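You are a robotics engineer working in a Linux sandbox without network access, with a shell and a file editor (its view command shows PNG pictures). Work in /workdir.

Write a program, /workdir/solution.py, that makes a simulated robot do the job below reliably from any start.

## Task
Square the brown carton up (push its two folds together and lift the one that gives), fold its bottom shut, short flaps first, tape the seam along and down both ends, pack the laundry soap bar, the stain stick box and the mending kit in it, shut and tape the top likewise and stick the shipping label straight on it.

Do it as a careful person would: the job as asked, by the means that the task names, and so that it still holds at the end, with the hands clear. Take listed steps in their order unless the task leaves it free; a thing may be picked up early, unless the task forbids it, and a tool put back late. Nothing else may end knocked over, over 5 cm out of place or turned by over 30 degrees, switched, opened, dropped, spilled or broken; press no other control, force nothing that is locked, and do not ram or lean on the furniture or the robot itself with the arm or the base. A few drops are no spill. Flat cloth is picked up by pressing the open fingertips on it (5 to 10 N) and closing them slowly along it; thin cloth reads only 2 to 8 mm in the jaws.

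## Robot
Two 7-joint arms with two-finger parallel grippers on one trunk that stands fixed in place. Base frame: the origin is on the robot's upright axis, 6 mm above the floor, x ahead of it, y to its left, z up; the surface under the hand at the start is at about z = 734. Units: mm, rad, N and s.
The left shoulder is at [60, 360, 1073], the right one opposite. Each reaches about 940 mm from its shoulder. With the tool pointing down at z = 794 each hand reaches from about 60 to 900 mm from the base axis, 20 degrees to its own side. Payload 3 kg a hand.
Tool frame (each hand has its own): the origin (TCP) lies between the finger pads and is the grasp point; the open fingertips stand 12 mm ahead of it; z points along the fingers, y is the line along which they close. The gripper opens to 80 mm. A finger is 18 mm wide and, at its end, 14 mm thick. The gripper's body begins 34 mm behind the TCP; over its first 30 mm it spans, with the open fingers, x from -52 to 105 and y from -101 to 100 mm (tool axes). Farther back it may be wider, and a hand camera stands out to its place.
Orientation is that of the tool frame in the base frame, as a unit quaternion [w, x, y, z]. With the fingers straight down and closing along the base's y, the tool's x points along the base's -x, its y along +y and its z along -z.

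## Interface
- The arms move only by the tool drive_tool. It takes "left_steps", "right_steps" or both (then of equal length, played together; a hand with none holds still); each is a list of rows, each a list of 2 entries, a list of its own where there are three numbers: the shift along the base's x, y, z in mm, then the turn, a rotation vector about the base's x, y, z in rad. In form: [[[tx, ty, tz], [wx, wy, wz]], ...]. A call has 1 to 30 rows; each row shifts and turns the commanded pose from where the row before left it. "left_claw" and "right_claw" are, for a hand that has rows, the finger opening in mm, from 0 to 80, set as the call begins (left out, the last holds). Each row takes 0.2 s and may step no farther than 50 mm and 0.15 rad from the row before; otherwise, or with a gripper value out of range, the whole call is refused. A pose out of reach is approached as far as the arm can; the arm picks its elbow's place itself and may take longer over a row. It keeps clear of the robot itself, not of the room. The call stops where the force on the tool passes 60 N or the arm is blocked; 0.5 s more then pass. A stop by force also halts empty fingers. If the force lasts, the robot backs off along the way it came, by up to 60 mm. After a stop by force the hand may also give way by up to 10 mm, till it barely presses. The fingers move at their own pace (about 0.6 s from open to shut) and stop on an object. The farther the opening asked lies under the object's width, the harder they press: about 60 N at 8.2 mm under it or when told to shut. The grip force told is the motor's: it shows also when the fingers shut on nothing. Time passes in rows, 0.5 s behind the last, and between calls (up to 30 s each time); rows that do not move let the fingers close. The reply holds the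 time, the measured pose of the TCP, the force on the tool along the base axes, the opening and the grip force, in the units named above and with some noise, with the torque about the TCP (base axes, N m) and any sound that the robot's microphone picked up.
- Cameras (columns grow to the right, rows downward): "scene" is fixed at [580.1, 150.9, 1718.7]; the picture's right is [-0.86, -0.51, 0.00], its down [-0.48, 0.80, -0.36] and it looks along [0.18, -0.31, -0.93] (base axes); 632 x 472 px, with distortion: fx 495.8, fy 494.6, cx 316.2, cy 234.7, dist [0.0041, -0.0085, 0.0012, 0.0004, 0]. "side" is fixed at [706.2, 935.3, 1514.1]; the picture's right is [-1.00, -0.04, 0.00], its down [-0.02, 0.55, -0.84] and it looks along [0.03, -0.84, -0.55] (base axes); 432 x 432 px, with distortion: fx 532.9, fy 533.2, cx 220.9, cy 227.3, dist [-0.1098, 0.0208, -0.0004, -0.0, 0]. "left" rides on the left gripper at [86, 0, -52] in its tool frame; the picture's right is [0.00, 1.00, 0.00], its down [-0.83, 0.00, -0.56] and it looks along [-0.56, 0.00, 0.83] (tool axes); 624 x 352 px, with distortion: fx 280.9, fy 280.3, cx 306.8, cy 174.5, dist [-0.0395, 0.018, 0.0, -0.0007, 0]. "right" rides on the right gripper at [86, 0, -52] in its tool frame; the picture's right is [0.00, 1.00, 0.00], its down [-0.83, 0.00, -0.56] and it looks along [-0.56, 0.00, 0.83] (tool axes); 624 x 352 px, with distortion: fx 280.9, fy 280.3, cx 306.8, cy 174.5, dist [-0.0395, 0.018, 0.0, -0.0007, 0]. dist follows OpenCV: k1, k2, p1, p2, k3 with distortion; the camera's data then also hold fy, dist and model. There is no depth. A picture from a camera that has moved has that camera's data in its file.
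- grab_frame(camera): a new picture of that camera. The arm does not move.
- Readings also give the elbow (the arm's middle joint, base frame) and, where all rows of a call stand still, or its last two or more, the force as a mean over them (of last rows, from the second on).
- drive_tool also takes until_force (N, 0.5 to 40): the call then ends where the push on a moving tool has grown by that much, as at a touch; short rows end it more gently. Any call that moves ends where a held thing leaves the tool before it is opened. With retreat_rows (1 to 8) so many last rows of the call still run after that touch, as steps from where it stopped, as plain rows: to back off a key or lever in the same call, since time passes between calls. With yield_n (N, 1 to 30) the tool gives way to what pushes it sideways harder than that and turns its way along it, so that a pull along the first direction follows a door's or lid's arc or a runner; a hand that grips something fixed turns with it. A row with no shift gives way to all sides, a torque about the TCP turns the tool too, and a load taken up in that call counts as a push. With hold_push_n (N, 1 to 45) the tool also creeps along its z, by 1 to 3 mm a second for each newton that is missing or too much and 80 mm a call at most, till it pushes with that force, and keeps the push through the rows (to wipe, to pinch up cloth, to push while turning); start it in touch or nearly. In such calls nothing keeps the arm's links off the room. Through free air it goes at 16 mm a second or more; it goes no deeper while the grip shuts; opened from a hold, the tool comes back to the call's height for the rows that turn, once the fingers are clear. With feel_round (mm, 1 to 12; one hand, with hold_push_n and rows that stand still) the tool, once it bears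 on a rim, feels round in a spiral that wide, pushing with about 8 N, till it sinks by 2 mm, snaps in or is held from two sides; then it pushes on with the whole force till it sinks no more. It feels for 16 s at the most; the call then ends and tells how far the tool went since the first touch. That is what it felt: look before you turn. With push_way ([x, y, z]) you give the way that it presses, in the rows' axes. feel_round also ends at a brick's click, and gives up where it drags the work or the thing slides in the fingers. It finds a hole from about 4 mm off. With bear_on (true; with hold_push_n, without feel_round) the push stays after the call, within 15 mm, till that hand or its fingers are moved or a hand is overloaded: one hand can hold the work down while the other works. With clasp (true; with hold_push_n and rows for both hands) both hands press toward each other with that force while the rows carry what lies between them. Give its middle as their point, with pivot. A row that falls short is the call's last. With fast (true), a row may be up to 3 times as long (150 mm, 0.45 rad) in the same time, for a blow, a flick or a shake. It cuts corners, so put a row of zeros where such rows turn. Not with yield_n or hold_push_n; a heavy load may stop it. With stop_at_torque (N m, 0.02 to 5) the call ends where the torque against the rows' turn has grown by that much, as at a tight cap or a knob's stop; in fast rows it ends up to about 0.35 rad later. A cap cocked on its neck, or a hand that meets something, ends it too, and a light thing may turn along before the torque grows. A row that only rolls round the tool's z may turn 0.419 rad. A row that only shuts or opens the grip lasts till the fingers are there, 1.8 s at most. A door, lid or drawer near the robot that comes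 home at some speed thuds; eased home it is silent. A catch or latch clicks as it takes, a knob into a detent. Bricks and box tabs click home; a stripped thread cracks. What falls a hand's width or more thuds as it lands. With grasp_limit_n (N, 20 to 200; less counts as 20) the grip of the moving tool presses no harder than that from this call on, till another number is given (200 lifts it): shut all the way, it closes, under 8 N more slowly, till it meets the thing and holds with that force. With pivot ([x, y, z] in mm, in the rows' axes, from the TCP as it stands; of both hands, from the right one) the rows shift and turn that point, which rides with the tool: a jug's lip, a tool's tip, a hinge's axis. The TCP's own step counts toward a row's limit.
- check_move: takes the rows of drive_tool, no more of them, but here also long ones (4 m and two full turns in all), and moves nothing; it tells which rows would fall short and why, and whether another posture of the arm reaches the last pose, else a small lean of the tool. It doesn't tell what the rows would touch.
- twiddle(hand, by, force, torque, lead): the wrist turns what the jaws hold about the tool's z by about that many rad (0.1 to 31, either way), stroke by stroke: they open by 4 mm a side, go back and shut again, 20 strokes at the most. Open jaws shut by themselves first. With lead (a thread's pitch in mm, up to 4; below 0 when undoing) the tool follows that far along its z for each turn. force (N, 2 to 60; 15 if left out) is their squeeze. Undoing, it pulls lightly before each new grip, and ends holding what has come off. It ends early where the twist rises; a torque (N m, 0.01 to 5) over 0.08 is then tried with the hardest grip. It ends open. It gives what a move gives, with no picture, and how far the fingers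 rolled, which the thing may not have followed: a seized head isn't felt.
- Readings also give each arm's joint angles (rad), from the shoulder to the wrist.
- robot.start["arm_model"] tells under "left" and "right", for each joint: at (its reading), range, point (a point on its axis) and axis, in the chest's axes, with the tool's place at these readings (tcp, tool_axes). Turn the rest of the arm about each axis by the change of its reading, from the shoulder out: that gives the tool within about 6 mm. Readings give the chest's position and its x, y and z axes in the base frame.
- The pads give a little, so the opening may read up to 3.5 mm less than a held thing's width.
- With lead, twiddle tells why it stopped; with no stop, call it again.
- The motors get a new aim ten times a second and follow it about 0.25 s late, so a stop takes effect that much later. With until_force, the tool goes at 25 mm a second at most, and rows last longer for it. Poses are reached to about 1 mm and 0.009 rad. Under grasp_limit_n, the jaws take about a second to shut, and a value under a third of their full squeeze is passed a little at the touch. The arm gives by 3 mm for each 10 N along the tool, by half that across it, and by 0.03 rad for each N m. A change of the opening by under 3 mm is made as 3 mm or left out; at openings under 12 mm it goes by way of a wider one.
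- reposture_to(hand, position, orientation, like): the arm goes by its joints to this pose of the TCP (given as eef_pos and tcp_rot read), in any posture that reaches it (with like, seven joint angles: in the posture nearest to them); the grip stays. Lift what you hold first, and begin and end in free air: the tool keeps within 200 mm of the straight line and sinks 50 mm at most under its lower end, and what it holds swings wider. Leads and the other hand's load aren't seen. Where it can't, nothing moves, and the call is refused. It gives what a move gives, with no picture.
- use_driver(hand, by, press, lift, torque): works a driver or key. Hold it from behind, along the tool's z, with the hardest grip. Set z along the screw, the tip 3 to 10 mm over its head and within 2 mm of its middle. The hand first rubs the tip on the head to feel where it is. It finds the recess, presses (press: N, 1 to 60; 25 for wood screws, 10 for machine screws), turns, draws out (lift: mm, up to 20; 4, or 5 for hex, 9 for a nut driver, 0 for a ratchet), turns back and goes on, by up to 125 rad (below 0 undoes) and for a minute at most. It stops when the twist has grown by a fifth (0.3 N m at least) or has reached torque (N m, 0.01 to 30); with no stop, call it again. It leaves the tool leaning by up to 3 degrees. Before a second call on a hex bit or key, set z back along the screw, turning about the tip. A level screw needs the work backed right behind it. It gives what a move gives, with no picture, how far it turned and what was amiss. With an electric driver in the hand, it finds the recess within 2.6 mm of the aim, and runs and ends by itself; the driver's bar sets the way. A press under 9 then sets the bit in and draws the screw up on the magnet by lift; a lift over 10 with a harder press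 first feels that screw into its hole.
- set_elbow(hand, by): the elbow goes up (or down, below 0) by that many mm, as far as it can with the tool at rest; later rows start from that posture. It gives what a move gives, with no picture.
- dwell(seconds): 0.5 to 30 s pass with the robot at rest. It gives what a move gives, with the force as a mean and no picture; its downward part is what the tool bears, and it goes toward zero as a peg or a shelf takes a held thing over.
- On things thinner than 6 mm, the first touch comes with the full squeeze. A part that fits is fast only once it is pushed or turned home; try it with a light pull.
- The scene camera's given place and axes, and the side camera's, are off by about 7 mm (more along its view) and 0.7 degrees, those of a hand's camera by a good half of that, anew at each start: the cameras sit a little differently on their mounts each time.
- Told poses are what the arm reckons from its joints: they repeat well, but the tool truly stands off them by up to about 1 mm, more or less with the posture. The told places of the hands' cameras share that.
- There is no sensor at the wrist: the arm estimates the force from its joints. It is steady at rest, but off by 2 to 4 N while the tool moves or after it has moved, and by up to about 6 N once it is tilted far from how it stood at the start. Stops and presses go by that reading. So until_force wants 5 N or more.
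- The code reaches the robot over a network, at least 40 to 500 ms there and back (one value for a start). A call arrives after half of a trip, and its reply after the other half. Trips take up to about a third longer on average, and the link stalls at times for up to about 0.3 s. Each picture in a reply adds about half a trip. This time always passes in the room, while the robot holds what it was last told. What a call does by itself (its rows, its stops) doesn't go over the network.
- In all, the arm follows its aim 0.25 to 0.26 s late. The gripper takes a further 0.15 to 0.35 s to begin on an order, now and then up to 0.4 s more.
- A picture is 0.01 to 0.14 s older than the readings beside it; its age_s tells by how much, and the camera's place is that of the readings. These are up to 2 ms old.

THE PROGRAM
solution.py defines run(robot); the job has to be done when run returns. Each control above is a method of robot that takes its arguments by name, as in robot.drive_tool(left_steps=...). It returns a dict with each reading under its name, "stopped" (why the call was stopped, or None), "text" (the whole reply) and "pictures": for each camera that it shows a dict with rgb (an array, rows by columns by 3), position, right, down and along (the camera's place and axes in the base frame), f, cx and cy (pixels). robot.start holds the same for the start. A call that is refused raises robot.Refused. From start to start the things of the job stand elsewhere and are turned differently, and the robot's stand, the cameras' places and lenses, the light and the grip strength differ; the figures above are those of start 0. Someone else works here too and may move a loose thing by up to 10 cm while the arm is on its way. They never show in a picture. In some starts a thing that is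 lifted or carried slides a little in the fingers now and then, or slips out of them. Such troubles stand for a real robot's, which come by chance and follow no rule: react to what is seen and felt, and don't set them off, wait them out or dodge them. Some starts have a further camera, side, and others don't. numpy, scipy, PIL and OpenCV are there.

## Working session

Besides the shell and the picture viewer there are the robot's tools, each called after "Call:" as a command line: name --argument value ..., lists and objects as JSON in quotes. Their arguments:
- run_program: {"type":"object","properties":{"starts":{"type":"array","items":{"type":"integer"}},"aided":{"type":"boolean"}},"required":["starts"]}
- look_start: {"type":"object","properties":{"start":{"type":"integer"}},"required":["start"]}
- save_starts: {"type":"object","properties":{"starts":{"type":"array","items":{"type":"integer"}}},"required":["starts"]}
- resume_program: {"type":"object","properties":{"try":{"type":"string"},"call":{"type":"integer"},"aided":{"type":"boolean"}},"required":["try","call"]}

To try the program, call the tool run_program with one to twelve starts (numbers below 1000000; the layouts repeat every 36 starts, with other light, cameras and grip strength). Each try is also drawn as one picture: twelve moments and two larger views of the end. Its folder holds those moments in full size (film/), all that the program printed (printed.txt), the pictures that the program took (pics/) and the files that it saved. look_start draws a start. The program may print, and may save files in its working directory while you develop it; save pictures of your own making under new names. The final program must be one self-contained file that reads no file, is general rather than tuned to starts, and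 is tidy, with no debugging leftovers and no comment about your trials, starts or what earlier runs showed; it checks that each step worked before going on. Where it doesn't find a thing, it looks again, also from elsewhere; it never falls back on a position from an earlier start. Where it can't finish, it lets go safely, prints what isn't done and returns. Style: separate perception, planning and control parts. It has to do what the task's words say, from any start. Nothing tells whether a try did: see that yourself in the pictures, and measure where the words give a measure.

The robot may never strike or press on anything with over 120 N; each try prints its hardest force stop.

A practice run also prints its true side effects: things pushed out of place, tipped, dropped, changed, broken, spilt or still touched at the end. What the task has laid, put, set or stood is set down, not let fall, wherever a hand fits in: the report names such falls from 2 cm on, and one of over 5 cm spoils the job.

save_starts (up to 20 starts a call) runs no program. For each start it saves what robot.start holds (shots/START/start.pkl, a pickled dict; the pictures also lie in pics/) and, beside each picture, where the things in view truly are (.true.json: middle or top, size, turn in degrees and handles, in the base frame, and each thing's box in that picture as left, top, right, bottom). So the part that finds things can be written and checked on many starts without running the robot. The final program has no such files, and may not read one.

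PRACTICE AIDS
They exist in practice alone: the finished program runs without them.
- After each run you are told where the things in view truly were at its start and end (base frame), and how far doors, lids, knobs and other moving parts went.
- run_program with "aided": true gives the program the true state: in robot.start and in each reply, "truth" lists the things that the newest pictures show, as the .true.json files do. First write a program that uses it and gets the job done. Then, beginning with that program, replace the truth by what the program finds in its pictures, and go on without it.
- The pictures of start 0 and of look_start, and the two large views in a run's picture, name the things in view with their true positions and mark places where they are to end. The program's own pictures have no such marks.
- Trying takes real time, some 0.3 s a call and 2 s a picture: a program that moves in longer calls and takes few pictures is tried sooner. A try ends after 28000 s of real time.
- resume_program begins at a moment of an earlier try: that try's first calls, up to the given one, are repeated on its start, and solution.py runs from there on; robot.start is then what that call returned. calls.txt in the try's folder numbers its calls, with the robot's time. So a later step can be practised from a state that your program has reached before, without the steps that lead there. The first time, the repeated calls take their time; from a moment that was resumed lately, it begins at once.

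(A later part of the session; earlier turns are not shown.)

```bash
cd /workdir && cat src/00_head.py src/30_control.py
```

```text
"""Erect a flat carton, tape its bottom, pack three goods, tape its top and label it.

Parts: measures, perception (hand cameras), planning (reach and clearance),
control (arm motion) and the job itself. Units are mm, N, s and rad; angles
in tables of poses are degrees.
"""
import itertools
from collections import namedtuple

import cv2
import numpy as np
from scipy.optimize import least_squares
from scipy.spatial.transform import Rotation

X, Y, Z = np.eye(3)
HANDS = ("left", "right")
SIDE = {"left": 1, "right": -1}
rad = np.radians


class Failure(Exception):
    """A step of the job cannot be done."""


def vec(*values):
    return np.array(values, float)


def unit(v):
    return np.asarray(v, float) / np.linalg.norm(v)


def turn(rotvec):
    return cv2.Rodrigues(np.asarray(rotvec, float))[0]


def rotvec(matrix):
    return Rotation.from_matrix(matrix).as_rotvec()


def wrap(angle, period=2 * np.pi):
    return (angle + period / 2) % period - period / 2


def axes(z, x):
    """The rotation with that z axis whose x axis is nearest to x."""
    z = unit(z)
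    x = unit(x - z * np.dot(x, z))
    return np.c_[x, np.cross(z, x), z]


class Pose:
    """A place p and a rotation R; calling it maps local points to its parent's frame."""

    def __init__(self, p, R=np.eye(3)):
        self.p, self.R = np.asarray(p, float), R

    def __call__(self, *point):
        return self.p + np.asarray(point[0] if len(point) == 1 else point, float) @ self.R.T

    def __matmul__(self, other):
        return Pose(self(other.p), self.R @ other.R)

    def __add__(self, shift):
        return Pose(self.p + shift, self.R)

    def local(self, point):
        return (np.asarray(point, float) - self.p) @ self.R

    def inverse(self):
        return Pose(-self.p @ self.R, self.R.T)

    def toward(self, other, part):
        return Pose(self.p + part * (other.p - self.p), turn(part * rotvec(other.R @ self.R.T)) @ self.R)

    @property
    def yaw(self):
        return np.arctan2(self.R[1, 0], self.R[0, 0])


def flat(x, y, z, yaw):
    return Pose((x, y, z), turn(Z * yaw))


def block(x, y, z):
    """The corners of the box with those three ranges."""
    return np.array(list(itertools.product(x, y, z)), float)


def drum(x, y, radius, heights):
    angles = np.linspace(0, 2 * np.pi, 28, endpoint=False)
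    return np.array([(x + radius * np.cos(a), y + radius * np.sin(a), z) for a in angles for z in heights])


# ----------------------------------------------------------------------------
# Measures of the hand and of the things
# ----------------------------------------------------------------------------

DOWN = axes(-Z, -X)
FINGERTIP = 12
CAMERA = Pose((86, 0, -52), np.c_[Y, unit((-.8275, 0, -.5615)), unit((-.5615, 0, .8275))])

CARTON, GUN, LABEL, BOARD = "carton", "tape gun", "shipping label", "instruction board"
SOAP, STICK, KIT = "laundry soap bar", "stain stick box", "mending kit"
GOODS = {STICK: vec(100, 36, 36), SOAP: vec(95, 50, 34), KIT: vec(85, 52, 28)}

# The standing carton's frame lies on the table under its middle, x along the seam.
HALF_LONG, HALF_WIDE, OPEN_HEIGHT, SHUT_HEIGHT, FLAP = 124, 89, 189, 105.5, 85
# The flat carton's frame lies under the middle of its lower long wall, y toward the left fold.
LEFT_FOLD, RIGHT_FOLD, HALF_TUBE = 120, -290, 136.5

# The gun's frame lies on the table under its middle, x toward its head.
GUN_GRASP, GUN_ROLLER, GUN_HUB = vec(-40, -18, 29), vec(141, -50, 29), vec(39, 9, 54)

# The label's frame lies on the table under its middle, x from its free end to the feeder.
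LABEL_LONG, LABEL_WIDE, FEEDER_HEIGHT = 114, 76, 75



# ----------------------------------------------------------------------------
# Control: moving the arms, and pointing their cameras
# ----------------------------------------------------------------------------

class Stopped(Failure):
    """A move ended before its goal."""


def along(way, part):
    place = part * (len(way) - 1)
    k = min(int(place), len(way) - 2)
    return way[k].toward(way[k + 1], place - k)


def rows_between(start, goal, step, twist):
    return max(np.linalg.norm(goal.p - start.p) / step, np.linalg.norm(rotvec(goal.R @ start.R.T)) / twist)


class Arms:
    """Drives the hands through poses and keeps the latest readings."""

    STIFFNESS, PAD_STIFFNESS = 3., 2.4

    def __init__(self, robot, planner):
        self.robot, self.planner, self.scene = robot, planner, planner.scene
        self.reading = robot.start
        self.aim = {hand: self.pose(hand) for hand in HANDS}
        self.heard = ""

    def pose(self, hand):
        w, x, y, z = self.reading[hand + "_tcp_rot"]
        return Pose(self.reading[hand + "_eef_pos"], Rotation.from_quat((x, y, z, w)).as_matrix())

    def force(self, hand):
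        return vec(*self.reading[hand + "_force"])

    def joints(self, hand):
        return vec(*self.reading[hand + "_joint angles"])

    def gap(self, hand):
        return self.reading[hand + "_finger_gap"]

    def squeeze(self, hand):
        return self.reading[hand + "_grasp_force"]

    def _note(self, reading):
        self.reading = reading
        self.heard += " ".join(line for line in reading["text"].splitlines() if line.startswith("heard"))

    def _on_aim(self, hand):
        return rows_between(self.pose(hand), self.aim[hand], 7 + .7 * np.linalg.norm(self.force(hand)), .12) < 1

    def move(self, ways, step=45., twist=.14, rest=0, jaws=None, **options):
        """Takes the hands together through their poses; tells whether until_force ended the move."""
        passed = {hand: [self.aim[hand]] for hand in ways}
        for goals in zip(*ways.values()):
            count = max(rows_between(passed[hand][-1], goal, step, twist) for hand, goal in zip(ways, goals))
            parts = np.linspace(0, 1, max(int(np.ceil(count - 1e-3)), 1) + 1)[1:]
            for hand, goal in zip(ways, goals):
                passed[hand] += [passed[hand][-1].toward(goal, part) for part in parts]
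        rows = {hand: [[(b.p - a.p).tolist(), rotvec(b.R @ a.R.T).tolist()] for a, b in zip(poses, poses[1:])]
                + [[[0, 0, 0], [0, 0, 0]]] * rest for hand, poses in passed.items()}
        options.update({hand + "_claw": float(gap) for hand, gap in (jaws or {}).items()})
        for first in range(0, max(map(len, rows.values())), 30):
            self._note(self.robot.drive_tool(**{hand + "_steps": rows[hand][first:first + 30] for hand in ways}, **options))
            self.aim.update({hand: poses[:first + 31][-1] for hand, poses in passed.items()})
            reason = self.reading["stopped"]
            if reason or not all(map(self._on_aim, ways)):
                self.aim.update({hand: self.pose(hand) for hand in ways})
                if reason and "until_force" in options:
                    return True
                raise Stopped(reason or "a hand fell short of its goal")
        return False

    def go(self, hand, *poses, **options):
        return self.move({hand: poses}, **options)

    def shift(self, hands, by, **options):
        return self.move({hand: [self.aim[hand] + by] for hand in hands}, **options)

    def jaws(self, hand, gap, limit=200):
        self.go(hand, self.aim[hand], jaws={hand: gap}, rest=2, grasp_limit_n=limit)

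    def felt_width(self, hand, width, wide):
        """Closes the jaws from wide, a millimetre farther each time, and gives the width at which they touch."""
        for gap in (width + 2, width + 1, width):
            self.jaws(hand, gap + .4)
            force = self.squeeze(hand)
            self.jaws(hand, wide)
            if force > .4:
                return gap + force / self.PAD_STIFFNESS
        return width

    def open_in_step(self, hand, wide, gap):
        """Short moves of the jaws are whole millimetres: opens them to about wide so that they can stop at that gap."""
        for _ in range(10):
            if abs(wrap(self.gap(hand) - gap, 1)) < .19:
                return
            for opening in (76, 14, wide):
                self.jaws(hand, opening)

    def wait(self, seconds):
        for _ in range(int(np.ceil(seconds / 30))):
            self._note(self.robot.dwell(seconds=max(seconds / np.ceil(seconds / 30), .5)))

    def press(self, hand, force, reach):
        """Goes down in small steps, from just above a thing, until it bears that force."""
        free, start = self.force(hand)[2], self.aim[hand].p[2]
        while self.force(hand)[2] - free < force:
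            if start - self.aim[hand].p[2] >= reach:
                return False
            self.shift([hand], -Z * max((force + free - self.force(hand)[2]) / self.STIFFNESS, .7), rest=2)
        return True

    def _reposture(self, hand, pose, joints):
        x, y, z, w = Rotation.from_matrix(pose.R).as_quat()
        try:
            self._note(self.robot.reposture_to(hand=hand, position=pose.p.tolist(), orientation=[w, x, y, z], like=joints.tolist()))
        except self.robot.Refused:
            return False
        self.aim[hand] = self.pose(hand)
        return True

    def obstacles(self, moving, without=()):
        """The things on the table and the hands that stand still."""
        shapes = (((-55, -101, -260), (60, 101, -37)), ((0, -20, -90), (114, 20, -50)), ((-9, -55, -40), (9, 55, 12)))
        return self.scene.obstacles(*without) + [Box(self.aim[hand], *shape) for hand in HANDS if hand not in moving for shape in shapes]

    def travel(self, *strokes, above=0., without=(), twist=.14, open_jaws=True):
        """Takes hands through free air to the start of their strokes, or to that far above it."""
        strokes = {stroke.hand: stroke._replace(poses=[stroke.poses[0] + Z * above, *stroke.poses]) for stroke in strokes}
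        obstacles = self.obstacles(strokes, without)
        routes = {hand: self.planner.route(stroke, self.aim[hand], self.joints(hand), obstacles) for hand, stroke in strokes.items()}
        count = max(sum(rows_between(a, b, 42, .93 * twist) for a, b in zip(way, way[1:])) for way, _ in routes.values())
        parts = np.linspace(0, 1, int(count) + 2)
        jaws = {hand: stroke.gap for hand, stroke in strokes.items() if open_jaws}
        try:
            self.move({hand: [along(way, part) for part in parts] for hand, (way, _) in routes.items()}, 49, 1.06 * twist, jaws=jaws)
        except Stopped:
            if self.reading["stopped"] or not all([self._reposture(hand, way[-1], joints) for hand, (way, joints) in routes.items()]):
                raise
        for hand, (way, joints) in routes.items():
            if np.abs(self.joints(hand) - joints).max() > .5:
                self._reposture(hand, way[-1], joints)
        goals = {hand: stroke.poses[:1] for hand, stroke in strokes.items()}
        self.move(goals, 30, rest=2)
        astray = {hand: self.pose(hand) for hand in goals if rows_between(self.pose(hand), self.aim[hand], 2, .02) > 1}
        if astray:
            self.aim.update(astray)
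            self.move(goals, rest=1)

    def parking(self, hand):
        return Stroke(hand, [Pose((380, {"left": 460, "right": -600}[hand], self.scene.table + 330), DOWN)])

    def park(self, *hands):
        self.travel(*map(self.parking, hands))


class Eyes:
    """Keeps the scene up to date from the hands' cameras."""

    def __init__(self, robot, arms):
        self.robot, self.arms, self.planner, self.scene = robot, arms, arms.planner, arms.scene
        self.mounts = {hand: np.zeros(6) for hand in HANDS}
        self.chromas = {hand: [] for hand in HANDS}

    def snap(self, hand):
        picture = self.robot.grab_frame(camera=hand)["pictures"][hand]
        chroma, chromas = table_chroma(picture["rgb"]), self.chromas[hand]
        if chroma is not None and len(chromas) < len(SURVEY):
            chromas.append(chroma)
        return View(picture, self.mounts[hand], self.arms.gap(hand), np.mean(chromas or [TABLE_CHROMA], 0))

    def look(self, target, azimuths, pitch, distance):
        """Views of the target; azimuths names the hands, each with its ways of looking, best first."""
        obstacles = self.arms.obstacles(azimuths)
        strokes = [self.planner.viewpoint(hand, target, ways, pitch, distance, obstacles) for hand, ways in azimuths.items()]
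        strokes = [stroke for stroke in strokes if stroke]
        if strokes:
            self.arms.travel(*strokes)
        return [self.snap(stroke.hand) for stroke in strokes]

    def survey(self):
        """Finds the table and the things on it, and learns how the cameras sit on their mounts."""
        scene, views = self.scene, []
        for x, spread, yaw, tilt in SURVEY:
            rotations = {hand: turn(-Z * SIDE[hand] * rad(yaw)) @ turn(Y * rad(tilt)) @ DOWN for hand in HANDS}
            middle = scene.poses[CARTON].p[1] - 70 if CARTON in scene.poses else -150
            self.arms.travel(*[Stroke(hand, [Pose((x, middle + SIDE[hand] * spread, scene.table + 300), rotations[hand])]) for hand in HANDS])
            views += map(self.snap, HANDS)
            if CARTON not in scene.poses:
                scene.poses.update((CARTON, pose) for pose in (find_flat_carton([view], scene.table) for view in views[-2:]) if pose)
        if CARTON not in scene.poses:
            raise Failure("the carton was not found")
        self._take_stock(views, 12)
        scene.table = self._touch_table(views)
        self._take_stock(views, .3)
        for name in (GUN, LABEL, *GOODS):
            if name not in scene.poses:
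                self.seek(name)

    def _take_stock(self, views, height_doubt):
        scene = self.scene
        scene.poses[CARTON] = calibrate(views, list(self.mounts.values()), scene.poses[CARTON], scene.table, height_doubt)
        scene.table = scene.poses[CARTON].p[2]
        scene.top = find_table_top(views, scene.table)
        if scene.top is None:
            raise Failure("the table was not found")
        found = {name: find(name, views, scene.table) for name in (BOARD, GUN, LABEL, *GOODS)}
        scene.poses.update((name, pose) for name, pose in found.items() if pose)

    def _touch_table(self, views):
        plan = self.planner.table_touch(lambda points: ground_map(views, "table", points).min() > .6)
        if plan is None:
            raise Failure("no bare spot of the table is in reach")
        hand = plan.strokes[0].hand
        self.arms.travel(plan.strokes[0], above=35)
        self.arms.shift([hand], -22 * Z, step=6, rest=1)
        if not self.arms.shift([hand], -35 * Z, step=2.5, until_force=6):
            raise Failure("the table was not felt")
        height = self.arms.pose(hand).p[2] - FINGERTIP
        self.arms.shift([hand], 60 * Z, step=20)
        return height

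    def update(self, views, *names):
        """Takes the things' places from the views; tells whether any has moved."""
        moved = False
        for name in names:
            known = self.scene.poses[name]
            if in_sight(name, known, views):
                found = track(name, known, views) or find(name, views, self.scene.table)
                if found:
                    self.scene.poses[name] = found
                else:
                    self.seek(name)
                moved |= not found or np.linalg.norm(found.p - known.p) > 7 or abs(wrap(found.yaw - known.yaw, np.pi)) > .12
        return moved

    def seek(self, name):
        """Looks for a thing from one place after another."""
        scene, hand = self.scene, "right" if name in (GUN, CARTON) else "left"
        middle = scene.poses[name].p if name in scene.poses else scene.poses[CARTON].p + Y * SIDE[hand] * 300
        self.arms.park(*set(HANDS) - {hand})
        for shift, azimuth, pitch, distance in SEARCH:
            views = self.look(middle + vec(*shift, 0), {hand: (azimuth, azimuth / 2, 0)}, pitch, distance)
            found = find(name, views, scene.table)
            if found:
                scene.poses[name] = found
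                return
        raise Failure(f"the {name} was not found")

    def round_carton(self, height):
        """A view of the carton from each hand's side."""
        return self.look(self.scene.poses[CARTON].p + Z * height, {"left": (-50, -35, -65), "right": (50, 35, 65)}, 48, 430)

    def measure_standing(self, height, long_flaps=(), short_flaps=()):
        """Updates the standing carton's place from new views; the flaps' angles are as expected."""
        for _ in range(2):
            views = self.round_carton(height / 2 + 30)
            found = fit_standing(views, self.scene.poses[CARTON], height, long_flaps, short_flaps)
            if found:
                top = height + FLAP * cos(min(found.long_flaps, default=90))
                self.scene.set_carton(found.pose, (2 * HALF_LONG, 2 * HALF_WIDE, top))
                return found, views
        raise Failure("the carton does not stand as it should")

    def taped(self, height):
        """Whether tape shows all along the seam and down both ends."""
        views = self.measure_standing(height)[1]
        carton = self.scene.poses[CARTON]
        self.arms.park("left")
        for end in (-1, 1):
            azimuths = np.degrees(carton.yaw) + 90 * (1 + end) - end * vec(0, 20, 40)
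            views += self.look(carton(end * HALF_LONG, 0, height - 25), {"right": azimuths}, 56, 210)
        return min(tape_cover(views, carton, height)) > .8
```

```bash
cd /workdir && cat src/20_poses.py
```

```text
# ----------------------------------------------------------------------------
# Planning I: the hands' poses for each step, in the frame of the thing handled
# ----------------------------------------------------------------------------

def sin(degrees):
    return np.sin(rad(degrees))


def cos(degrees):
    return np.cos(rad(degrees))


def tip(point, z, x):
    """The tool's pose with the middle between its fingertips at that point."""
    return Pose(point - FINGERTIP * unit(z), axes(z, x))


def at_left_fold(x, y, z, lean):
    """The edges of both fingertips at a point of the left fold."""
    outward = vec(0, cos(lean), -sin(lean))
    return tip(vec(x, y, z) + 9 * outward, vec(0, -sin(lean), -cos(lean)), outward)


def at_right_fold(x, y, z, lean):
    """The open hand over the carton, the pad edge of its outer finger at a point of the right fold."""
    return tip(vec(x, y + 40 * cos(lean), z + 40 * sin(lean)), vec(0, sin(lean), -cos(lean)), -X)


def raising(x, angle, slide, off=0.):
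    """Both hands on the folds with the end walls at that angle; the carton slides right as it opens."""
    squeeze = np.interp(angle, (2, 15, 30), (10, 6, 2))
    lean = np.clip(angle - 50, 8, 30)
    height = 1 + 17 * sin(lean)
    inward, up = squeeze * unit((240 + 170 * cos(angle), 170 * sin(angle)))
    shift = -Y * slide * np.interp(angle, (15, 50), (0, 1))
    left = at_left_fold(x, LEFT_FOLD - squeeze + 3 * sin(angle) ** 4 - max(height - 8, 0) * cos(angle), height, lean)
    right = at_right_fold(x, -120 - 170 * cos(angle) - 4 * sin(angle) + inward,
                          2 + 170 * sin(angle) - .7 * up + 4 * sin(angle) ** 4, 15)
    return {"left": left + shift + off * Y, "right": right + shift + off * -Y}


def racking(x, angle, off=0., clear=None):
    """The right hand hooked over the tube's upper right corner, its inner finger pressing on top or clear of it."""
    press = np.interp(angle, (70, 85, 100, 112, 135), (6, 17, 17, 10, 6)) if clear is None else -clear
    return at_right_fold(x, -123 - 170 * cos(angle) - off, 8 + 170 * sin(angle) - press, 3)


def backing(x, angle, off=0.):
    """The left hand as a stop for the tube's foot, giving way to the wall that comes over it."""
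    return raising(x, min(angle, 80), 0, off)["left"] + Y * np.interp(angle, (83, 100), (0, 26))


def clasping(hand, half):
    """Flat fingertips on the face at that distance along y, the camera toward z."""
    return tip(Y * SIDE[hand] * half, -Y * SIDE[hand], Z)


def tumbling(start, goal, size, way, lift):
    """The poses of a box's middle during a quarter turn about its y axis, just above the table."""
    return [start.toward(goal, part) @ Pose(Z * (lift + (size[2] * cos(90 * part) + size[0] * sin(90 * part)) / 2),
                                            turn(Y * way * part * np.pi / 2)) for part in np.linspace(0, 1, 7)]


def on_short_flap(hand, facing, height, angle):
    """The open hand beyond the carton's end, its inner finger on the short flap."""
    radius = np.interp(angle, (-25, 0, 90), (64, 58, 42))
    x = 122 - radius * sin(angle) + 9 * cos(angle) + 47
    z = height - 6 + radius * cos(angle) + 4 * sin(angle)
    return tip(vec(SIDE[hand] * x, -12 * facing, z), vec(0, facing * sin(12), -cos(12)), Y * facing)


def on_long_flap(hand, height, angle, radius=55, lean=25):
    side = SIDE[hand]
    outward, normal = vec(0, side * cos(lean), -sin(lean)), vec(0, side * cos(angle), sin(angle))
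    point = vec(0, side * (85 - radius * sin(angle)), height - 3 + radius * cos(angle))
    return tip(point + normal * (4 + 8 * abs(normal @ outward)), vec(0, -side * sin(lean), -cos(lean)), outward)


def pinching_flap(side, facing, height):
    return tip(vec(0, side * 87, height + 57), -Z, X * facing)


def straddling(z):
    """The open hand with a finger on each long flap, near the seam's near end."""
    return tip(vec(-85, 0, z), -Z, -X)


def steadying(hand, z):
    """The open hand on the long flap of its own side, leaning out of the seam's way."""
    side = SIDE[hand]
    return tip(vec(-20, side * 73, z), vec(0, -side * sin(14), -cos(14)), side * Y)


def holding_gun(back, lean):
    return Pose(GUN_GRASP - back * X, axes(vec(sin(lean), 0, -cos(lean)), -X))


def gun_at(x, z, tilt, y=0.):
    """The gun with its roller at that point, its handle tilted from upright toward the near end."""
    rotation = turn(-Y * rad(tilt)) @ np.c_[-Z, X, -Y]
    return Pose(vec(x, y, z) - rotation @ GUN_ROLLER, rotation)


# The roller's way: x, height over the shut top, the gun's tilt and, where it is off the seam, y.
TAPE_APPROACH = [(100, 60, 0, -200), (150, 40, 0, -100), (150, 30, 0), (147, -45, 0)]
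TAPE_PRESS = [(x, -45, 0) for x in range(136, 113, -2)]
TAPE_UP = [(125, -45, 0), (125, -5, 0), (127, 3, 10), (124, 7, 20), (115, 7, 25), (86, 7, 25)]
TAPE_ALONG = [(-20, 7, 40), (-120, 7, 40)]
TAPE_ROUND = [(-135, 7, 41), (-141, 1, 42), (-140, -6, 43)]
TAPE_DOWN = [(-129, -7, 45), (-128, -19, 51), (-128, -30, 55), (-128, -47, 56)]
TAPE_CUT = [(-130, -47, tilt) for tilt in (41, 37, 33, 29)]
TAPE_LEAVE = [(-160, -35, 38), (-160, 41, 20), (-160, 50, 20, -200)]


def pinching_label(x, z, slope, swing):
    """The fingers on the faces of the label's sloping end, the hand swung aside in that end's plane."""
    return tip(vec(x, 0, z), vec(cos(slope), 0, -sin(slope)) * cos(swing) + Y * sin(swing), Y)


def peeling(swing):
    way = [(-85, 14), (-37, 8.5), (-37, 18), (-42, 48), (-57, 98)]
    return [pinching_label(x - 6 * abs(sin(swing)), FEEDER_HEIGHT + z, 30, swing) for x, z in way]


def laying(swing):
    """The label's far edge touches down first; the hand then swings about that edge."""
    way = [(48, 35, 25), (48, 35, -3), (35, 40, 0), (25, 47, 0), (15, 55, 0), (7, 60, 0), (1, 62, 0)]
    return [pinching_label(LABEL_LONG / 2 - 80 * cos(rise) - 17 * cos(slope), 80 * sin(rise) + 17 * sin(slope) + up,
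                           slope, swing) for rise, slope, up in way]


STOW_LEAN = 20


def holding_good(name, lean):
    """The hand on a good that reaches out under the camera, as near its middle as the carton's wall allows."""
    length, _, height = GOODS[name]
    tilt = STOW_LEAN - lean
    overhang, depth = (22, 0) if name == SOAP else ((35 - (height - 5) * sin(tilt)) / cos(tilt), 5)
    return Pose((overhang - length / 2, 0, height - depth), axes(vec(-sin(lean), 0, -cos(lean)), X))


def eyeing_good(name):
    """The hand over a good, turned as for the grip and tilted so that its camera looks down on it."""
    return tip(vec(-45, 0, GOODS[name][2] + 90), vec(sin(20), 0, -cos(20)), X)


def stowing(name, count, hand):
    """The hand's way down to where it lets a good go after count others; the third lies on the other two.

    The hand leans toward its camera to fit between the long walls, and keeps its wrist off the end walls.
    """
    first = {STICK: (22, 27, 20, 41), SOAP: (17, 22, 15, 45)}
    *slot, z = first[name] if count == 0 else (-9, -16, 0, 58) if count == 1 else (-8, -6, 0, 68)
    entry, x, roll = SIDE[hand] * vec(*slot)
    rotation = turn(-Y * rad(roll)) @ axes(vec(0, sin(STOW_LEAN), -cos(STOW_LEAN)), -Y)
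    way = [(entry, 38, 265), (entry, 38, 205), (entry, 48, 187), (entry, 48, 130), (x, 48, 88), (x, 48, z)]
    return [Pose(point, rotation) for point in way]


def pressing(point, yaw, slant=0 * X):
    return tip(point, slant - Z, -vec(cos(yaw), sin(yaw), 0))


# Both hands' first looks: x, half the distance between the hands, their turn inward and their tilt.
SURVEY = [(400, 270, 0, 0), (520, 240, 45, 12), (640, 210, 85, 0)]
# Looks for a missing thing: the shift from where it is expected, azimuth, pitch and distance.
SEARCH = [((0, 0), 0, 70, 330), ((0, 0), -50, 60, 380), ((0, 0), 50, 60, 380), ((-150, 0), 0, 85, 420),
          ((0, 200), 0, 70, 420), ((0, -200), 0, 70, 420), ((150, 0), -20, 60, 420)]


def viewing(target, azimuth, pitch, distance):
    along = vec(cos(azimuth) * cos(pitch), sin(azimuth) * cos(pitch), -sin(pitch))
    return Pose(target - distance * along, axes(along, vec(-sin(azimuth), cos(azimuth), 0))) @ CAMERA.inverse()
```

```bash
cd /workdir && cat src/25_plan.py
```

```text
# ----------------------------------------------------------------------------
# Planning II: reach, clearance, and the choice of places and grips
# ----------------------------------------------------------------------------

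NO_LOAD = np.zeros((0, 4))

# Poses that a hand (or, with no hand, a thing) goes through; load holds balls (x, y, z, radius) that go along.
Stroke = namedtuple("Stroke", "hand poses gap load", defaults=(80, NO_LOAD))
Plan = namedtuple("Plan", "option strokes")

HAND_BALLS = np.array(
    [(0, y, -59, 22) for y in range(-80, 81, 20)] + [(0, y, -80, 30) for y in range(-72, 73, 36)]
    + [(x, y, -47, 10) for x in (-10, 10) for y in (-91, 91)]
    + [(-40, y, z, 13) for y in (-6, 6) for z in (-58, -72)]
    + [(95, 0, -69, 19), (60, 0, -82, 12), (-50, -50, -130, 18)] + [(0, 0, z, 44) for z in (-140, -175, -210, -240)], float)
GUN_BALLS = vec((39, 9, 29, 58), (100, -35, 29, 32), (135, -42, 29, 32), (-135, -18, 29, 22))
LABEL_BALLS = vec((-20, 0, 45, 25), (20, 0, 45, 25), (-20, 0, 90, 30), (20, 0, 90, 30))


def finger_balls(gap):
    return np.array([(0, side * (gap / 2 + out), z, radius) for side in (1, -1)
                     for out, z, radius in ((7, 4, 9), (8, -9, 9.5), (12, -25, 13))])


def carried(balls, pose):
    return np.c_[pose(balls[:, :3]), balls[:, 3]]


def edge_balls(size, bottom):
    """Points along the edges of a box whose middle lies over the origin."""
    corners = block(*[(-side / 2, side / 2) for side in size[:2]], (bottom, bottom + size[2]))
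    points = np.vstack([np.linspace(a, b, int(np.linalg.norm(b - a) / 25) + 2)
                        for a, b in itertools.combinations(corners, 2) if np.count_nonzero(a - b) == 1])
    return np.c_[points, np.full(len(points), 3.)]


class Box(namedtuple("Box", "pose low high rounding", defaults=(0,))):
    def distance(self, points):
        def outside(beyond):
            return np.linalg.norm(np.maximum(beyond, 0), axis=-1) + np.minimum(beyond.max(-1), 0)

        local = self.pose.local(points)
        beyond = np.maximum(self.low - local, local - self.high)
        return outside(np.stack([outside(beyond[..., :2]) - self.rounding, beyond[..., 2]], -1))


class Scene:
    """What is known of the table and the things on it."""

    def __init__(self):
        self.table = 740.
        self.top = None
        self.poses = {}
        self.shapes = {name: [(size * (-.5, -.5, 0), size * (.5, .5, 1))] for name, size in GOODS.items()}
        self.shapes[CARTON] = [((-HALF_TUBE, RIGHT_FOLD, 0), (HALF_TUBE, LEFT_FOLD, 14))]
        self.shapes[GUN] = [((-153, -30, 0), (0, -6, 47)), (GUN_HUB * (1, 1, 0), GUN_HUB, 54), ((50, -63, 0), (154, -18, 58))]
        self.shapes[LABEL] = [((-33, -60, 0), (85, 60, FEEDER_HEIGHT)), ((-57, -38, 70), (0, 38, 77))]

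    def set_carton(self, pose, size):
        self.poses[CARTON] = pose
        self.shapes[CARTON] = [(np.multiply(size, (-.5, -.5, 0)), np.multiply(size, (.5, .5, 1)))]

    def obstacles(self, *without):
        boxes = [Box(pose, *shape) for name, pose in self.poses.items() if name not in without + (BOARD,)
                 for shape in self.shapes[name]]
        if BOARD in self.poses:
            boxes.append(Box(self.poses[BOARD] @ Pose(0 * X, turn(Y * rad(23))), (0, -240, -50), (150, 240, 310)))
        return boxes

    def overhang(self, pose, size):
        """How far a corner of that footprint reaches over the table's edge; below 0 where none does."""
        corners = pose(block((-size[0] / 2, size[0] / 2), (-size[1] / 2, size[1] / 2), [0]))
        return -min(cv2.pointPolygonTest(self.top, (x, y), True) for x, y, _ in corners)


class Arm:
    """The kinematics of one arm, for many postures at once."""

    EASY = vec(.2, -.1, .1, 2.2, 0, 1, 0)

    def __init__(self, start, hand):
        model, chest = start["arm_model"][hand], Pose(start["chest position"], np.array(start["chest axes"]).T)
        self.zero = np.array(model["at"])
        self.low, self.high = np.array(model["range"]).T
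        self.points, self.axes = chest(model["point"]), np.array([chest.R @ unit(axis) for axis in model["axis"]])
        self.tool = chest @ Pose(model["tcp"], np.array(model["tool_axes"]).T)
        self.crosses = np.array([np.cross(np.eye(3), axis) for axis in self.axes])

    def forward(self, joints):
        """The tool's places and rotations, and a point on each joint's axis with that axis."""
        rotation, shift = np.tile(np.eye(3), (len(joints), 1, 1)), np.zeros((len(joints), 3))
        points, ways = np.empty((2, len(joints), 7, 3))
        for k, cross in enumerate(self.crosses):
            points[:, k], ways[:, k] = rotation @ self.points[k] + shift, rotation @ self.axes[k]
            angle = (joints[:, k] - self.zero[k])[:, None, None]
            rotation = rotation @ (np.eye(3) + np.sin(angle) * cross + (1 - np.cos(angle)) * (cross @ cross))
            shift = points[:, k] - rotation @ self.points[k]
        return rotation @ self.tool.p + shift, rotation @ self.tool.R, points, ways

    def solve(self, places, rotations, joints, rounds):
        """Postures for the poses, found from the given ones, and their slack; the last joint is left free."""
        middle, half = (self.low + self.high) / 2, (self.high - self.low) / 2
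        for left in range(rounds, -1, -1):
            tool, rotation, points, ways = self.forward(joints)
            miss = np.c_[(places - tool) / 300, rotvec(rotations @ rotation.transpose(0, 2, 1))]
            if not left:
                break
            rates = np.concatenate([np.cross(ways, tool[:, None] - points) / 300, ways], 2)
            jacobian = rates.transpose(0, 2, 1)
            ease = .4 * ((joints - middle) / half) ** 7 * (1, 1, 1, 1, 1, 1, 0) + .03 * (joints - self.EASY) * (1, 1, 1, 0, 0, 0, 0)
            ease = -ease[..., None] * (left > 4)
            step = (ease + rates @ np.linalg.solve(jacobian @ rates + 2e-3 * np.eye(6), miss[..., None] - jacobian @ ease))[..., 0]
            joints = joints + step / np.maximum(1, np.abs(step).max(1, keepdims=True) / .35)
            joints[:, :6] = np.clip(joints[:, :6], self.low[:6], self.high[:6])
        slack = np.minimum(joints - self.low - (0, 0, 0, .25, 0, 0, 0), self.high - joints)[:, :6].min(1)
        return joints, np.where(300 * np.linalg.norm(miss, axis=1) < 3, slack, -1)

    def roll_to(self, rotations, joints):
        """The postures with their last joint turned as near to the rotations as it can bring them."""
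        _, rotation, _, ways = self.forward(joints)
        rest = Rotation.from_matrix(rotations @ rotation.transpose(0, 2, 1)).as_quat()
        return joints + np.outer(wrap(2 * np.arctan2(np.sum(rest[:, :3] * ways[:, 6], 1), rest[:, 3])), np.eye(7)[6])

    def follow(self, places, rotations):
        """Postures along each of several ways, and the least slack to a joint's limit on each."""
        postures, slack = self._follow_from(self.EASY, places, rotations)
        for twist in (1.5, -1.5):
            tight = np.flatnonzero(slack < .15)
            if len(tight):
                others, gained = self._follow_from(self.EASY + twist * np.eye(7)[4], places[tight], rotations[tight])
                better = gained > slack[tight] + .1
                postures[tight[better]], slack[tight[better]] = others[better], gained[better]
        return postures, slack

    def _follow_from(self, seed, places, rotations):
        joints, postures, slacks = np.tile(seed, (len(places), 1)), [], []
        for k in range(places.shape[1]):
            joints, slack = self.solve(places[:, k], rotations[:, k], self.roll_to(rotations[:, k], joints), 14 if k else 30)
            postures.append(joints)
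            slacks.append(slack)
        postures = np.stack(postures, 1)
        roll = postures[:, :, 6]
        off_middle = (roll.min(1) + roll.max(1) - self.low[6] - self.high[6]) / 2
        roll += (wrap(off_middle) - off_middle)[:, None]
        return postures, np.min(slacks + [roll.min(1) - self.low[6], self.high[6] - roll.max(1)], 0)

    def wrist_balls(self, joints):
        """The middles of balls, 56 mm in radius, that fill the wrist and the forearm."""
        _, _, points, ways = self.forward(joints.reshape(-1, 7))
        wrist = [points[:, 4] + off * ways[:, 5] for off in (30, -15, -55, -90)]
        forearm = [points[:, 4] + part * (points[:, 3] - points[:, 4]) for part in (.25, .5, .75, 1)]
        return np.stack(wrist + forearm, 1).reshape(*joints.shape[:-1], -1, 3)


def stacked(ways):
    return np.array([[pose.p for pose in way] for way in ways]), np.array([[pose.R for pose in way] for way in ways])


def shortfall(value, wanted):
    """A cost that grows as a value falls short of what is wanted, without bound below 0."""
    return np.where(value > 0, 3 * np.maximum(1 - value / wanted, 0) ** 2, np.inf)


class Planner:
    """Chooses, among the ways of doing a step, one within reach and clear of the other things."""

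    TUBE = vec(2 * HALF_TUBE, 2 * HALF_LONG, 2 * HALF_WIDE)
    STANDING = vec(2 * HALF_LONG, 2 * HALF_WIDE, OPEN_HEIGHT)

    def __init__(self, start, scene):
        self.arms = {hand: Arm(start, hand) for hand in HANDS}
        self.scene = scene

    def _room(self, centres, radii, obstacles, floor=True):
        gaps = [box.distance(centres) for box in obstacles] + [centres[..., 2] - self.scene.table + (20 if floor else 1e3)]
        return (np.min(gaps, 0) - radii).min(-1)

    def _hand_room(self, stroke, places, rotations, obstacles, floor=True):
        """The clearance of a hand and its load at each of the poses."""
        def centres(balls):
            return places[..., None, :] + balls[:, :3] @ np.swapaxes(rotations, -1, -2)

        if stroke.hand is None:
            return self._room(centres(stroke.load), stroke.load[:, 3], obstacles, floor=False)
        light = np.r_[finger_balls(stroke.gap), stroke.load]
        return np.minimum(self._room(centres(light), light[:, 3], obstacles, floor=False),
                          self._room(centres(HAND_BALLS), HAND_BALLS[:, 3], obstacles, floor))

    def _arm_cost(self, strokes, obstacles):
        arm = self.arms[strokes[0].hand]
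        postures, slack = arm.follow(*stacked([stroke.poses for stroke in strokes]))
        return shortfall(slack - .03, .4) + shortfall(self._room(arm.wrist_balls(postures), 62, obstacles).min(1), 25)

    def choose(self, options, strokes_of, obstacles, cost_of=lambda option: 0, room=20, least=0):
        """The option that costs least, counting tight clearance and tight reach, as a plan; or None."""
        options = list(options)
        costs = np.array([cost_of(option) for option in options], float)
        plans = {k: strokes_of(options[k]) for k in np.flatnonzero(np.isfinite(costs))}

        def charge(batch, cost_of_strokes):
            for number in range(len(plans[batch[0]])):
                batch = [k for k in batch if np.isfinite(costs[k])]
                if batch:
                    costs[batch] += cost_of_strokes([plans[k][number] for k in batch])

        def hand_cost(strokes):
            ways = stacked([stroke.poses for stroke in strokes])
            return shortfall(self._hand_room(strokes[0], *ways, obstacles).min(1) - least, room)

        if plans:
            charge(list(plans), hand_cost)
        order, done, best = np.argsort(costs), 0, np.inf
        while done < len(order) and costs[order[done]] < best - .3:
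            charge(order[done:done + 150], lambda strokes: self._arm_cost(strokes, obstacles) if strokes[0].hand else 0)
            done += 150
            best = costs[order[:done]].min()
        if not np.isfinite(best):
            return None
        winner = order[np.argmin(costs[order[:done]])]
        return Plan(options[winner], plans[winner])

    def route(self, stroke, start, joints, obstacles):
        """A way up, across and down to the stroke's first pose, and the posture wanted before going down."""
        arm, goal = self.arms[stroke.hand], stroke.poses[0]
        wanted = arm.follow(*stacked([stroke.poses]))[0][0, 0]
        parts = np.r_[0, 0, np.linspace(0, 1, 13), 1, 1]
        seeds = joints + np.outer(parts, wanted - joints)
        rotations = arm.forward(seeds)[1]
        rotations[:3], rotations[-3:] = start.R, goal.R
        lifts = np.arange(0, 401, 25.)
        places = np.tile(start.p + np.outer(parts, goal.p - start.p), (len(lifts), 1, 1))
        places[:, 2:-2, 2] = np.maximum(places[:, 2:-2, 2], min(start.p[2], goal.p[2]) + lifts[:, None])
        places[:, [1, -2]] = (places[:, [0, -1]] + places[:, [2, -3]]) / 2
        postures, slack = arm.solve(places.reshape(-1, 3), np.tile(rotations, (len(lifts), 1, 1)), np.tile(seeds, (len(lifts), 1)), 20)
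        postures, slack = postures.reshape(len(lifts), -1, 7), slack.reshape(len(lifts), -1)
        room = np.minimum(self._hand_room(stroke, places, rotations, obstacles), self._room(arm.wrist_balls(postures), 56, obstacles))
        room = np.minimum(room, places[..., 2] - self.scene.table - FINGERTIP)
        sweep = np.linalg.norm((goal.p - start.p)[:2]) + 100 * np.linalg.norm(rotvec(goal.R @ start.R.T))
        needed = np.minimum(30, np.minimum(room[0, 0] + .3 * sweep * parts, room[0, -1] + .3 * sweep * (1 - parts)))
        cost = lifts / 400 + np.maximum(needed - room, 0).max(1) / 15 + np.maximum(-room, 0).max(1) + 3 * (slack < 0).sum(1)
        best = np.argmin(cost)
        return [Pose(p, R) for p, R in zip(places[best, 2:-2], rotations[2:-2])], postures[best, -3]

    def viewpoint(self, hand, target, azimuths, pitch, distance, obstacles):
        """A stroke to where the hand's camera sees the target, or None; earlier azimuths are preferred."""
        plan = self.choose(itertools.product(range(len(azimuths)), (0, 12, -12, 24), (1, 1.2, 1.45)),
                           lambda o: [Stroke(hand, [viewing(target, azimuths[o[0]], pitch + o[1], distance * o[2])])],
                           obstacles, lambda o: o[0] / 4 + abs(o[1]) / 30 + 2 * o[2], room=50)
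        return plan and plan.strokes[0]

    def table_touch(self, is_bare):
        """Where a hand can feel the table's height."""
        spots = [pose for pose in self._places([0], (200, 400), 40)
                 if self.scene.overhang(pose, (70, 70)) < 0 and is_bare(pose(block((-25, 0, 25), (-25, 0, 25), [0])))]
        return self.choose(itertools.product(HANDS, spots), lambda o: [Stroke(o[0], [pressing(o[1].p, 0)], 14)],
                           self.scene.obstacles(), lambda o: self._distance(o[0], o[1].p) / 500, least=12)

    def flat_carton_press(self, shift):
        """The press on the flat carton by which it is drawn along the table."""
        carton = self.scene.poses[CARTON]
        return self.choose(itertools.product(HANDS, range(-120, 61, 30)),
                           lambda o: [Stroke(o[0], [carton @ pressing(vec(0, -60, 14) + part * shift, o[1]) for part in (0, 1)], 50)],
                           self.scene.obstacles(CARTON), lambda o: abs(o[1]) / 200)
< truncated lines 266-274 >
...e the hands push its folds, and how far it slides as it opens."""
        carton = self.scene.poses[CARTON]
        sheet, middle = vec(2 * HALF_TUBE, LEFT_FOLD - RIGHT_FOLD, 0), Pose(Y * (LEFT_FOLD + RIGHT_FOLD) / 2)

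        def strokes_of(option):
            shift, x, slide = option
            tube = carton @ Pose(shift - Y * slide)
            return ([Stroke(None, [carton @ Pose(part * shift) @ middle for part in (.5, 1)], load=edge_balls(sheet - (10, 10, 0), 10))]
                    + self._squaring_strokes(carton @ Pose(shift), x, slide)
                    + self._tumble_strokes(tube, tube, self.TUBE, *self.TUBE_GRIPS[0]))

        def cost_of(option):
            shift, x, slide = option
            pose = carton @ Pose(shift)
            shifting = 1 + np.linalg.norm(shift) / 150 + shortfall(80 - self.scene.overhang(pose @ middle, sheet), 50)
            return abs(x) / 40 + slide / 150 + (shifting if shift.any() else 0)

        return self.choose(itertools.product(shifts, (0, -12, 12), (100, 130, 160)), strokes_of,
                           self.scene.obstacles(CARTON, *without), cost_of, room=10, least=5)

    def making_room(self):
        """The fewest loose things that have to be moved aside for squaring, and the plan for squaring then."""
        shifts = [vec(x, y, 0) for x in range(-120, 41, 20) for y in range(-60, 21, 10)]
        for count in range(5):
            for without in itertools.combinations((GUN, *GOODS), count):
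                plan = self.squaring(shifts, without)
                if plan:
                    return without, plan
        raise Failure("there is no room to square the carton")

    def room_left_by(self, name, pose, strokes):
        """The clearance that a thing at that pose leaves to the strokes."""
        boxes = [Box(pose, *shape) for shape in self.scene.shapes[name]]
        return min(self._hand_room(stroke, *stacked([stroke.poses]), boxes, floor=False).min() for stroke in strokes)

    def _places(self, yaws, reach=(120, 150), pitch=30):
        """Poses on the table round the carton's present place."""
        x, y, _ = self.scene.poses[CARTON].p
        return [flat(x + dx, y + dy, self.scene.table, rad(yaw)) for dx in np.arange(-reach[0], reach[0] + 1, pitch)
                for dy in np.arange(-reach[1], reach[1] + 1, pitch) for yaw in yaws]

    def _place_cost(self, pose, size):
        return (shortfall(22 - self.scene.overhang(pose, size), 35)
                + np.linalg.norm(pose.p - self.scene.poses[CARTON].p) / 600)

    def _footprint(self, *poses):
        return Stroke(None, poses, load=edge_balls(self.STANDING * (1, 1, 0), 20))

    def _distance(self, hand, point):
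        return np.linalg.norm((point - self.arms[hand].points[1])[:2])

    def short_flap_facing(self, hand, pose):
        """A hand that has far to reach turns its camera away, so as to lean toward the robot."""
        return -1 if self._distance(hand, pose(X * SIDE[hand] * 130)) > 690 else 1

    def _short_flap_strokes(self, pose, height):
        return [Stroke(hand, [pose @ on_short_flap(hand, self.short_flap_facing(hand, pose), height, angle)
                              for angle in (-20, 90, 165)]) for hand in HANDS]

    def _tumble_strokes(self, start, goal, size, way, contact, roll):
        middles = tumbling(start, goal, size, way, 0)[::2]
        grip = Pose(contact, turn(Y * rad(roll)))
        return [Stroke(None, middles[1:], load=edge_balls(size, -size[2] / 2))] + [
            Stroke(hand, [middle @ grip @ clasping(hand, size[1] / 2 + off)
                          for middle, off in zip(middles[:1] + middles + middles[-1:], (20, 0, 0, 0, 0, 20))], 30)
            for hand in HANDS]

    TUBE_GRIPS = [(1, vec(-22, 0, 50), -45), (1, vec(-25, 0, 55), -75)]

    def standing_up(self):
        """How the tube is clasped by its end walls and where it is stood, bottom up."""
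        tube = self.scene.poses[CARTON]

        def strokes_of(option):
            return (self._tumble_strokes(tube, option[0], self.TUBE, *option[1:])
                    + self._short_flap_strokes(option[0] @ flat(0, 0, 0, np.pi / 2), OPEN_HEIGHT))

        goals = self._places((-10, 0, 15, 30), (80, 80), 40) + [tube]
        return self.choose([(goal, *grip) for goal in goals for grip in self.TUBE_GRIPS], strokes_of, self.scene.obstacles(CARTON),
                           lambda o: self._place_cost(o[0], self.TUBE[::-1]) + abs(o[0].yaw))

    FLIP_CONTACTS = (vec(-35, 0, 55), vec(-40, 0, 40))

    def flipping(self, half, way=None):
        """One of the two quarter turns, clasped by the long walls, that turn the carton over."""
        start, size = self.scene.poses[CARTON], self.STANDING[::-1] if half else self.STANDING
        goals = self._places((-10, 0, 10), (60, 30)) + [start]
        options = [(goal, sense, self.FLIP_CONTACTS[half] * (sense, 1, 1), roll - 45 * sense)
                   for goal in goals for sense in ([way] if way else (1, -1)) for roll in (-45, -20, 0)]
        return self.choose(options, lambda o: self._tumble_strokes(start, o[0], size, *o[1:]),
                           self.scene.obstacles(CARTON), lambda o: self._place_cost(o[0], size[::-1]))

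    def tape_stroke(self, carton, height, hold):
        way = TAPE_APPROACH + TAPE_UP[-1:] + TAPE_ALONG + TAPE_DOWN[-1:] + TAPE_LEAVE
        poses = [(carton + Z * height) @ gun_at(*station) @ hold for station in way]
        return Stroke("right", poses, 22, carried(GUN_BALLS, hold.inverse()))

    def gun_grip(self):
        """How the gun is held; the plan's option is the hand's pose in the gun's frame."""
        gun = self.scene.poses[GUN]
        holds = {holding_gun(back, lean): lean / 25 for back, lean in ((0, 0), (0, 7), (0, 13), (22, 22), (26, 32))}
        return self.choose(holds, lambda hold: [Stroke("right", [gun @ hold + Z * up for up in (90, 0, 150)], 56)],
                           self.scene.obstacles(GUN), holds.get)

    def gun_aside(self, strokes):
        """Where the gun can lie, within reach, without hindering the strokes."""
        gun, hold = self.scene.poses[GUN], self.gun_grip_apart()[0]
        places = [flat(*gun.p + (x, y, 0), yaw) for x in range(-100, 41, 20) for y in range(-260, -19, 20) for yaw in (0, gun.yaw)]

        def cost_of(place):
            return (np.linalg.norm(place.p - gun.p) / 200 + shortfall(self.room_left_by(GUN, place, strokes) - 10, 25)
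                    + shortfall(-self.scene.overhang(place, (180, 120)), 20))

        return self.choose(places, lambda place: [Stroke("right", [place @ hold], 56, carried(GUN_BALLS, hold.inverse()))],
                           self.scene.obstacles(GUN), cost_of)

    def taping_place(self, height):
        """Where the carton stands, seam toward the robot, to have its long flaps shut and taped."""
        hold, grip = self.gun_grip_apart()

        def strokes_of(pose):
            strokes = [self._footprint(pose), self.tape_stroke(pose, height, hold),
                       Stroke("left", [pose @ straddling(height), pose @ steadying("left", height)])]
            strokes += [Stroke(hand, [pose @ on_long_flap(hand, height, angle) for angle in (-20, 95)], 60) for hand in HANDS]
            if height == OPEN_HEIGHT:
                return strokes + self._tumble_strokes(pose, flat(*pose.p, 0), self.STANDING, 1, self.FLIP_CONTACTS[0], -65)[1:]
            return strokes + [Stroke("left", [(pose + Z * height) @ step for step in laying(0)[::6]], 0)]

        def cost_of(pose):
            return self._place_cost(pose, self.STANDING) + shortfall(self._room_beside(pose, height + 50, grip), 20)

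        return self.choose(self._places((-10, 0, 10, 20, 30, 40)), strokes_of, self.scene.obstacles(CARTON), cost_of)

    def gun_grip_apart(self):
        carton = self.scene.poses.pop(CARTON)
        plan = self.gun_grip()
        self.scene.poses[CARTON] = carton
        if plan is None:
            raise Failure("the tape gun is out of reach")
        return plan.option, plan.strokes[0]

    def _room_beside(self, carton, height, stroke):
        box = Box(carton, (-HALF_LONG, -HALF_WIDE, 0), (HALF_LONG, HALF_WIDE, height))
        return self._hand_room(stroke, *stacked([stroke.poses]), [box]).min()

    def packing_place(self):
        """Where the open carton stands to be packed and have its short flaps folded, and which hand packs."""
        goods = [self.scene.poses[name].p + 20 * Z for name in GOODS if name in self.scene.poses]

        def strokes_of(option):
            pose, hand = option
            return ([self._footprint(pose)] + self._short_flap_strokes(pose, SHUT_HEIGHT)
                    + [Stroke(hand, [pose @ step for count in (0, 1) for step in stowing(STICK, count, hand)[::5]], 50)])

        def cost_of(option):
            pose, hand = option
            box = Box(pose, -self.STANDING * (.5, .5, 0), self.STANDING * (.5, .5, 1))
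            return (self._place_cost(pose, self.STANDING) + abs(pose.yaw - np.pi / 2) / 2
                    + shortfall(770 - self._distance(hand, pose.p), 10) + shortfall(960 - self._distance("left", pose.p), 10)
                    + sum(shortfall(box.distance(good), 170) + max(self._distance(hand, good) - 790, 0) / 150
                          + max(110 - box.distance(good + 150 * unit(self.arms[hand].points[1] - good)), 0) / 100 for good in goods))

        return self.choose(itertools.product(self._places((75, 90, 105, 120)), HANDS), strokes_of, self.scene.obstacles(CARTON), cost_of)

    def turning(self, goal, height):
        """How the carton, pinched by a long flap, is slid and turned to the goal."""
        start, obstacles = self.scene.poses[CARTON], self.scene.obstacles(CARTON)
        nearer = wrap(goal.yaw - start.yaw, np.pi)

        def way_of(via, angle):
            turned = [flat(*via.p, start.yaw + part * angle) for part in np.linspace(0, 1, 9)]
            return [start] + turned + [Pose(goal.p, turned[-1].R)]

        def strokes_of(option):
            way, hand, side, facing = option
            return [Stroke(hand, [pose @ pinching_flap(side, facing, height) for pose in way], 50)]

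        def cost_of(way):
            detour = np.linalg.norm(way[1].p - start.p) + np.linalg.norm(way[1].p - goal.p)
            return detour / 400 + shortfall(60 - max(self.scene.overhang(pose, self.STANDING) for pose in way[1::2]), 60)

        for angle in (nearer, nearer - np.copysign(np.pi, nearer)):
            ways = [way_of(via, angle) for via in self._places([0], (100, 140), 20)]
            plan = self.choose(ways, lambda way: [self._footprint(*way[1:-1])], obstacles, cost_of)
            for hand in ("right", "left") if plan else ():
                pinch = self.choose(itertools.product([plan.option], [hand], (1, -1), (1, -1)), strokes_of, obstacles)
                if pinch:
                    return pinch
        return None

    # How a good is gripped: from which end, at what lean of the hand, and with how much play in the jaws.
    GRIPS = {name: [(end, lean, play) for lean in leans for end in (0, np.pi) for play in (20, 12)]
             for name, leans in ((SOAP, (20, 12, 4)), (STICK, (20,)), (KIT, (20, 12, 6)))}

    def _grip_stroke(self, hand, name, pose, end, lean, play):
        pose = pose @ flat(0, 0, 0, end)
        way = [eyeing_good(name)] + [holding_good(name, lean) + Z * up for up in (40, 0)]
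        return Stroke(hand, [pose @ step for step in way], GOODS[name][1] + play)

    def good_grip(self, hand, name):
        return self.choose(self.GRIPS[name], lambda o: [self._grip_stroke(hand, name, self.scene.poses[name], *o)],
                           self.scene.obstacles(name), lambda o: -o[1] / 15 - o[2] / 20, room=10, least=4)

    def dragging_free(self, packer, name):
        """How a good that the packing hand cannot take is drawn to where it can."""
        return self._dragging(name, self.GRIPS[name][::2], lambda pose, grip: [self._grip_stroke(packer, name, pose, *grip)],
                              lambda pose, grip: -grip[1] / 30)

    def dragging_aside(self, name, strokes):
        """How a good is drawn out of the way of the strokes."""
        return self._dragging(name, [None], lambda pose, _: [],
                              lambda pose, _: shortfall(self.room_left_by(name, pose, strokes) - 12, 10))

    def _dragging(self, name, variants, strokes_there, cost_there):
        """Where there is no free way, the good may nudge the other goods along."""
        pose, size = self.scene.poses[name], GOODS[name]
        outline = edge_balls(size * (1, 1, 0), 10)

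        def strokes_of(option):
            shift, variant = option
            return ([Stroke(None, [pose + part * shift for part in np.linspace(.2, 1, 5)], load=outline)]
                    + strokes_there(pose + shift, variant))

        def cost_of(option):
            shift, variant = option
            return np.linalg.norm(shift) / 80 + cost_there(pose + shift, variant) + shortfall(-self.scene.overhang(pose + shift, size), 15)

        def press_of(option):
            hand, yaw, lean, off = option
            spot = pose(off, 0, size[2])
            press = pressing(spot, yaw, sin(lean) * unit((spot - self.arms[hand].points[1]) * (1, 1, 0)))
            return [Stroke(hand, [press + part * plan.option[0] for part in (0, .5, 1)], 14)]

        shifts = [length * vec(cos(way), sin(way), 0) for length in range(30, 241, 30) for way in range(0, 360, 15)]
        presses = list(itertools.product(HANDS, range(-180, 180, 20), (0, 13), (0, -24, 24)))
        for obstacles in (self.scene.obstacles(name), self.scene.obstacles(*GOODS)):
            plan = self.choose(itertools.product(shifts, variants), strokes_of, obstacles, cost_of, room=18)
            press = plan and self.choose(presses, press_of, obstacles, lambda o: abs(o[1]) / 300 + o[2] / 10 + abs(o[3]) / 30)
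            if press:
                return press
        return None

    def label_spot(self):
        return self.scene.poses[CARTON] @ Pose((0, 44, SHUT_HEIGHT))

    def labelling(self):
        """How far the left hand is swung aside as it peels and lays the label."""
        def strokes_of(swing):
            return [Stroke("left", [self.scene.poses[LABEL] @ pose for pose in peeling(swing)]
                           + [self.label_spot() @ pose for pose in laying(swing)], 24)]

        return self.choose(range(-45, 46, 15), strokes_of, self.scene.obstacles(CARTON, LABEL), lambda swing: abs(swing) / 60)

    def smoothing(self, label):
        """Which hand presses the laid label down, piece by piece."""
        def strokes_of(option):
            hand, lean = option
            slant = sin(lean) * unit(-label.local(self.arms[hand].points[1]) * (1, 1, 0))
            return [Stroke(hand, [label @ pressing(X * x, 0, slant) for x in (38, 0, -25, -45)], 24)]

        return self.choose(itertools.product(HANDS, (0, 15)), strokes_of, self.scene.obstacles(CARTON), lambda o: o[1] / 15)
```

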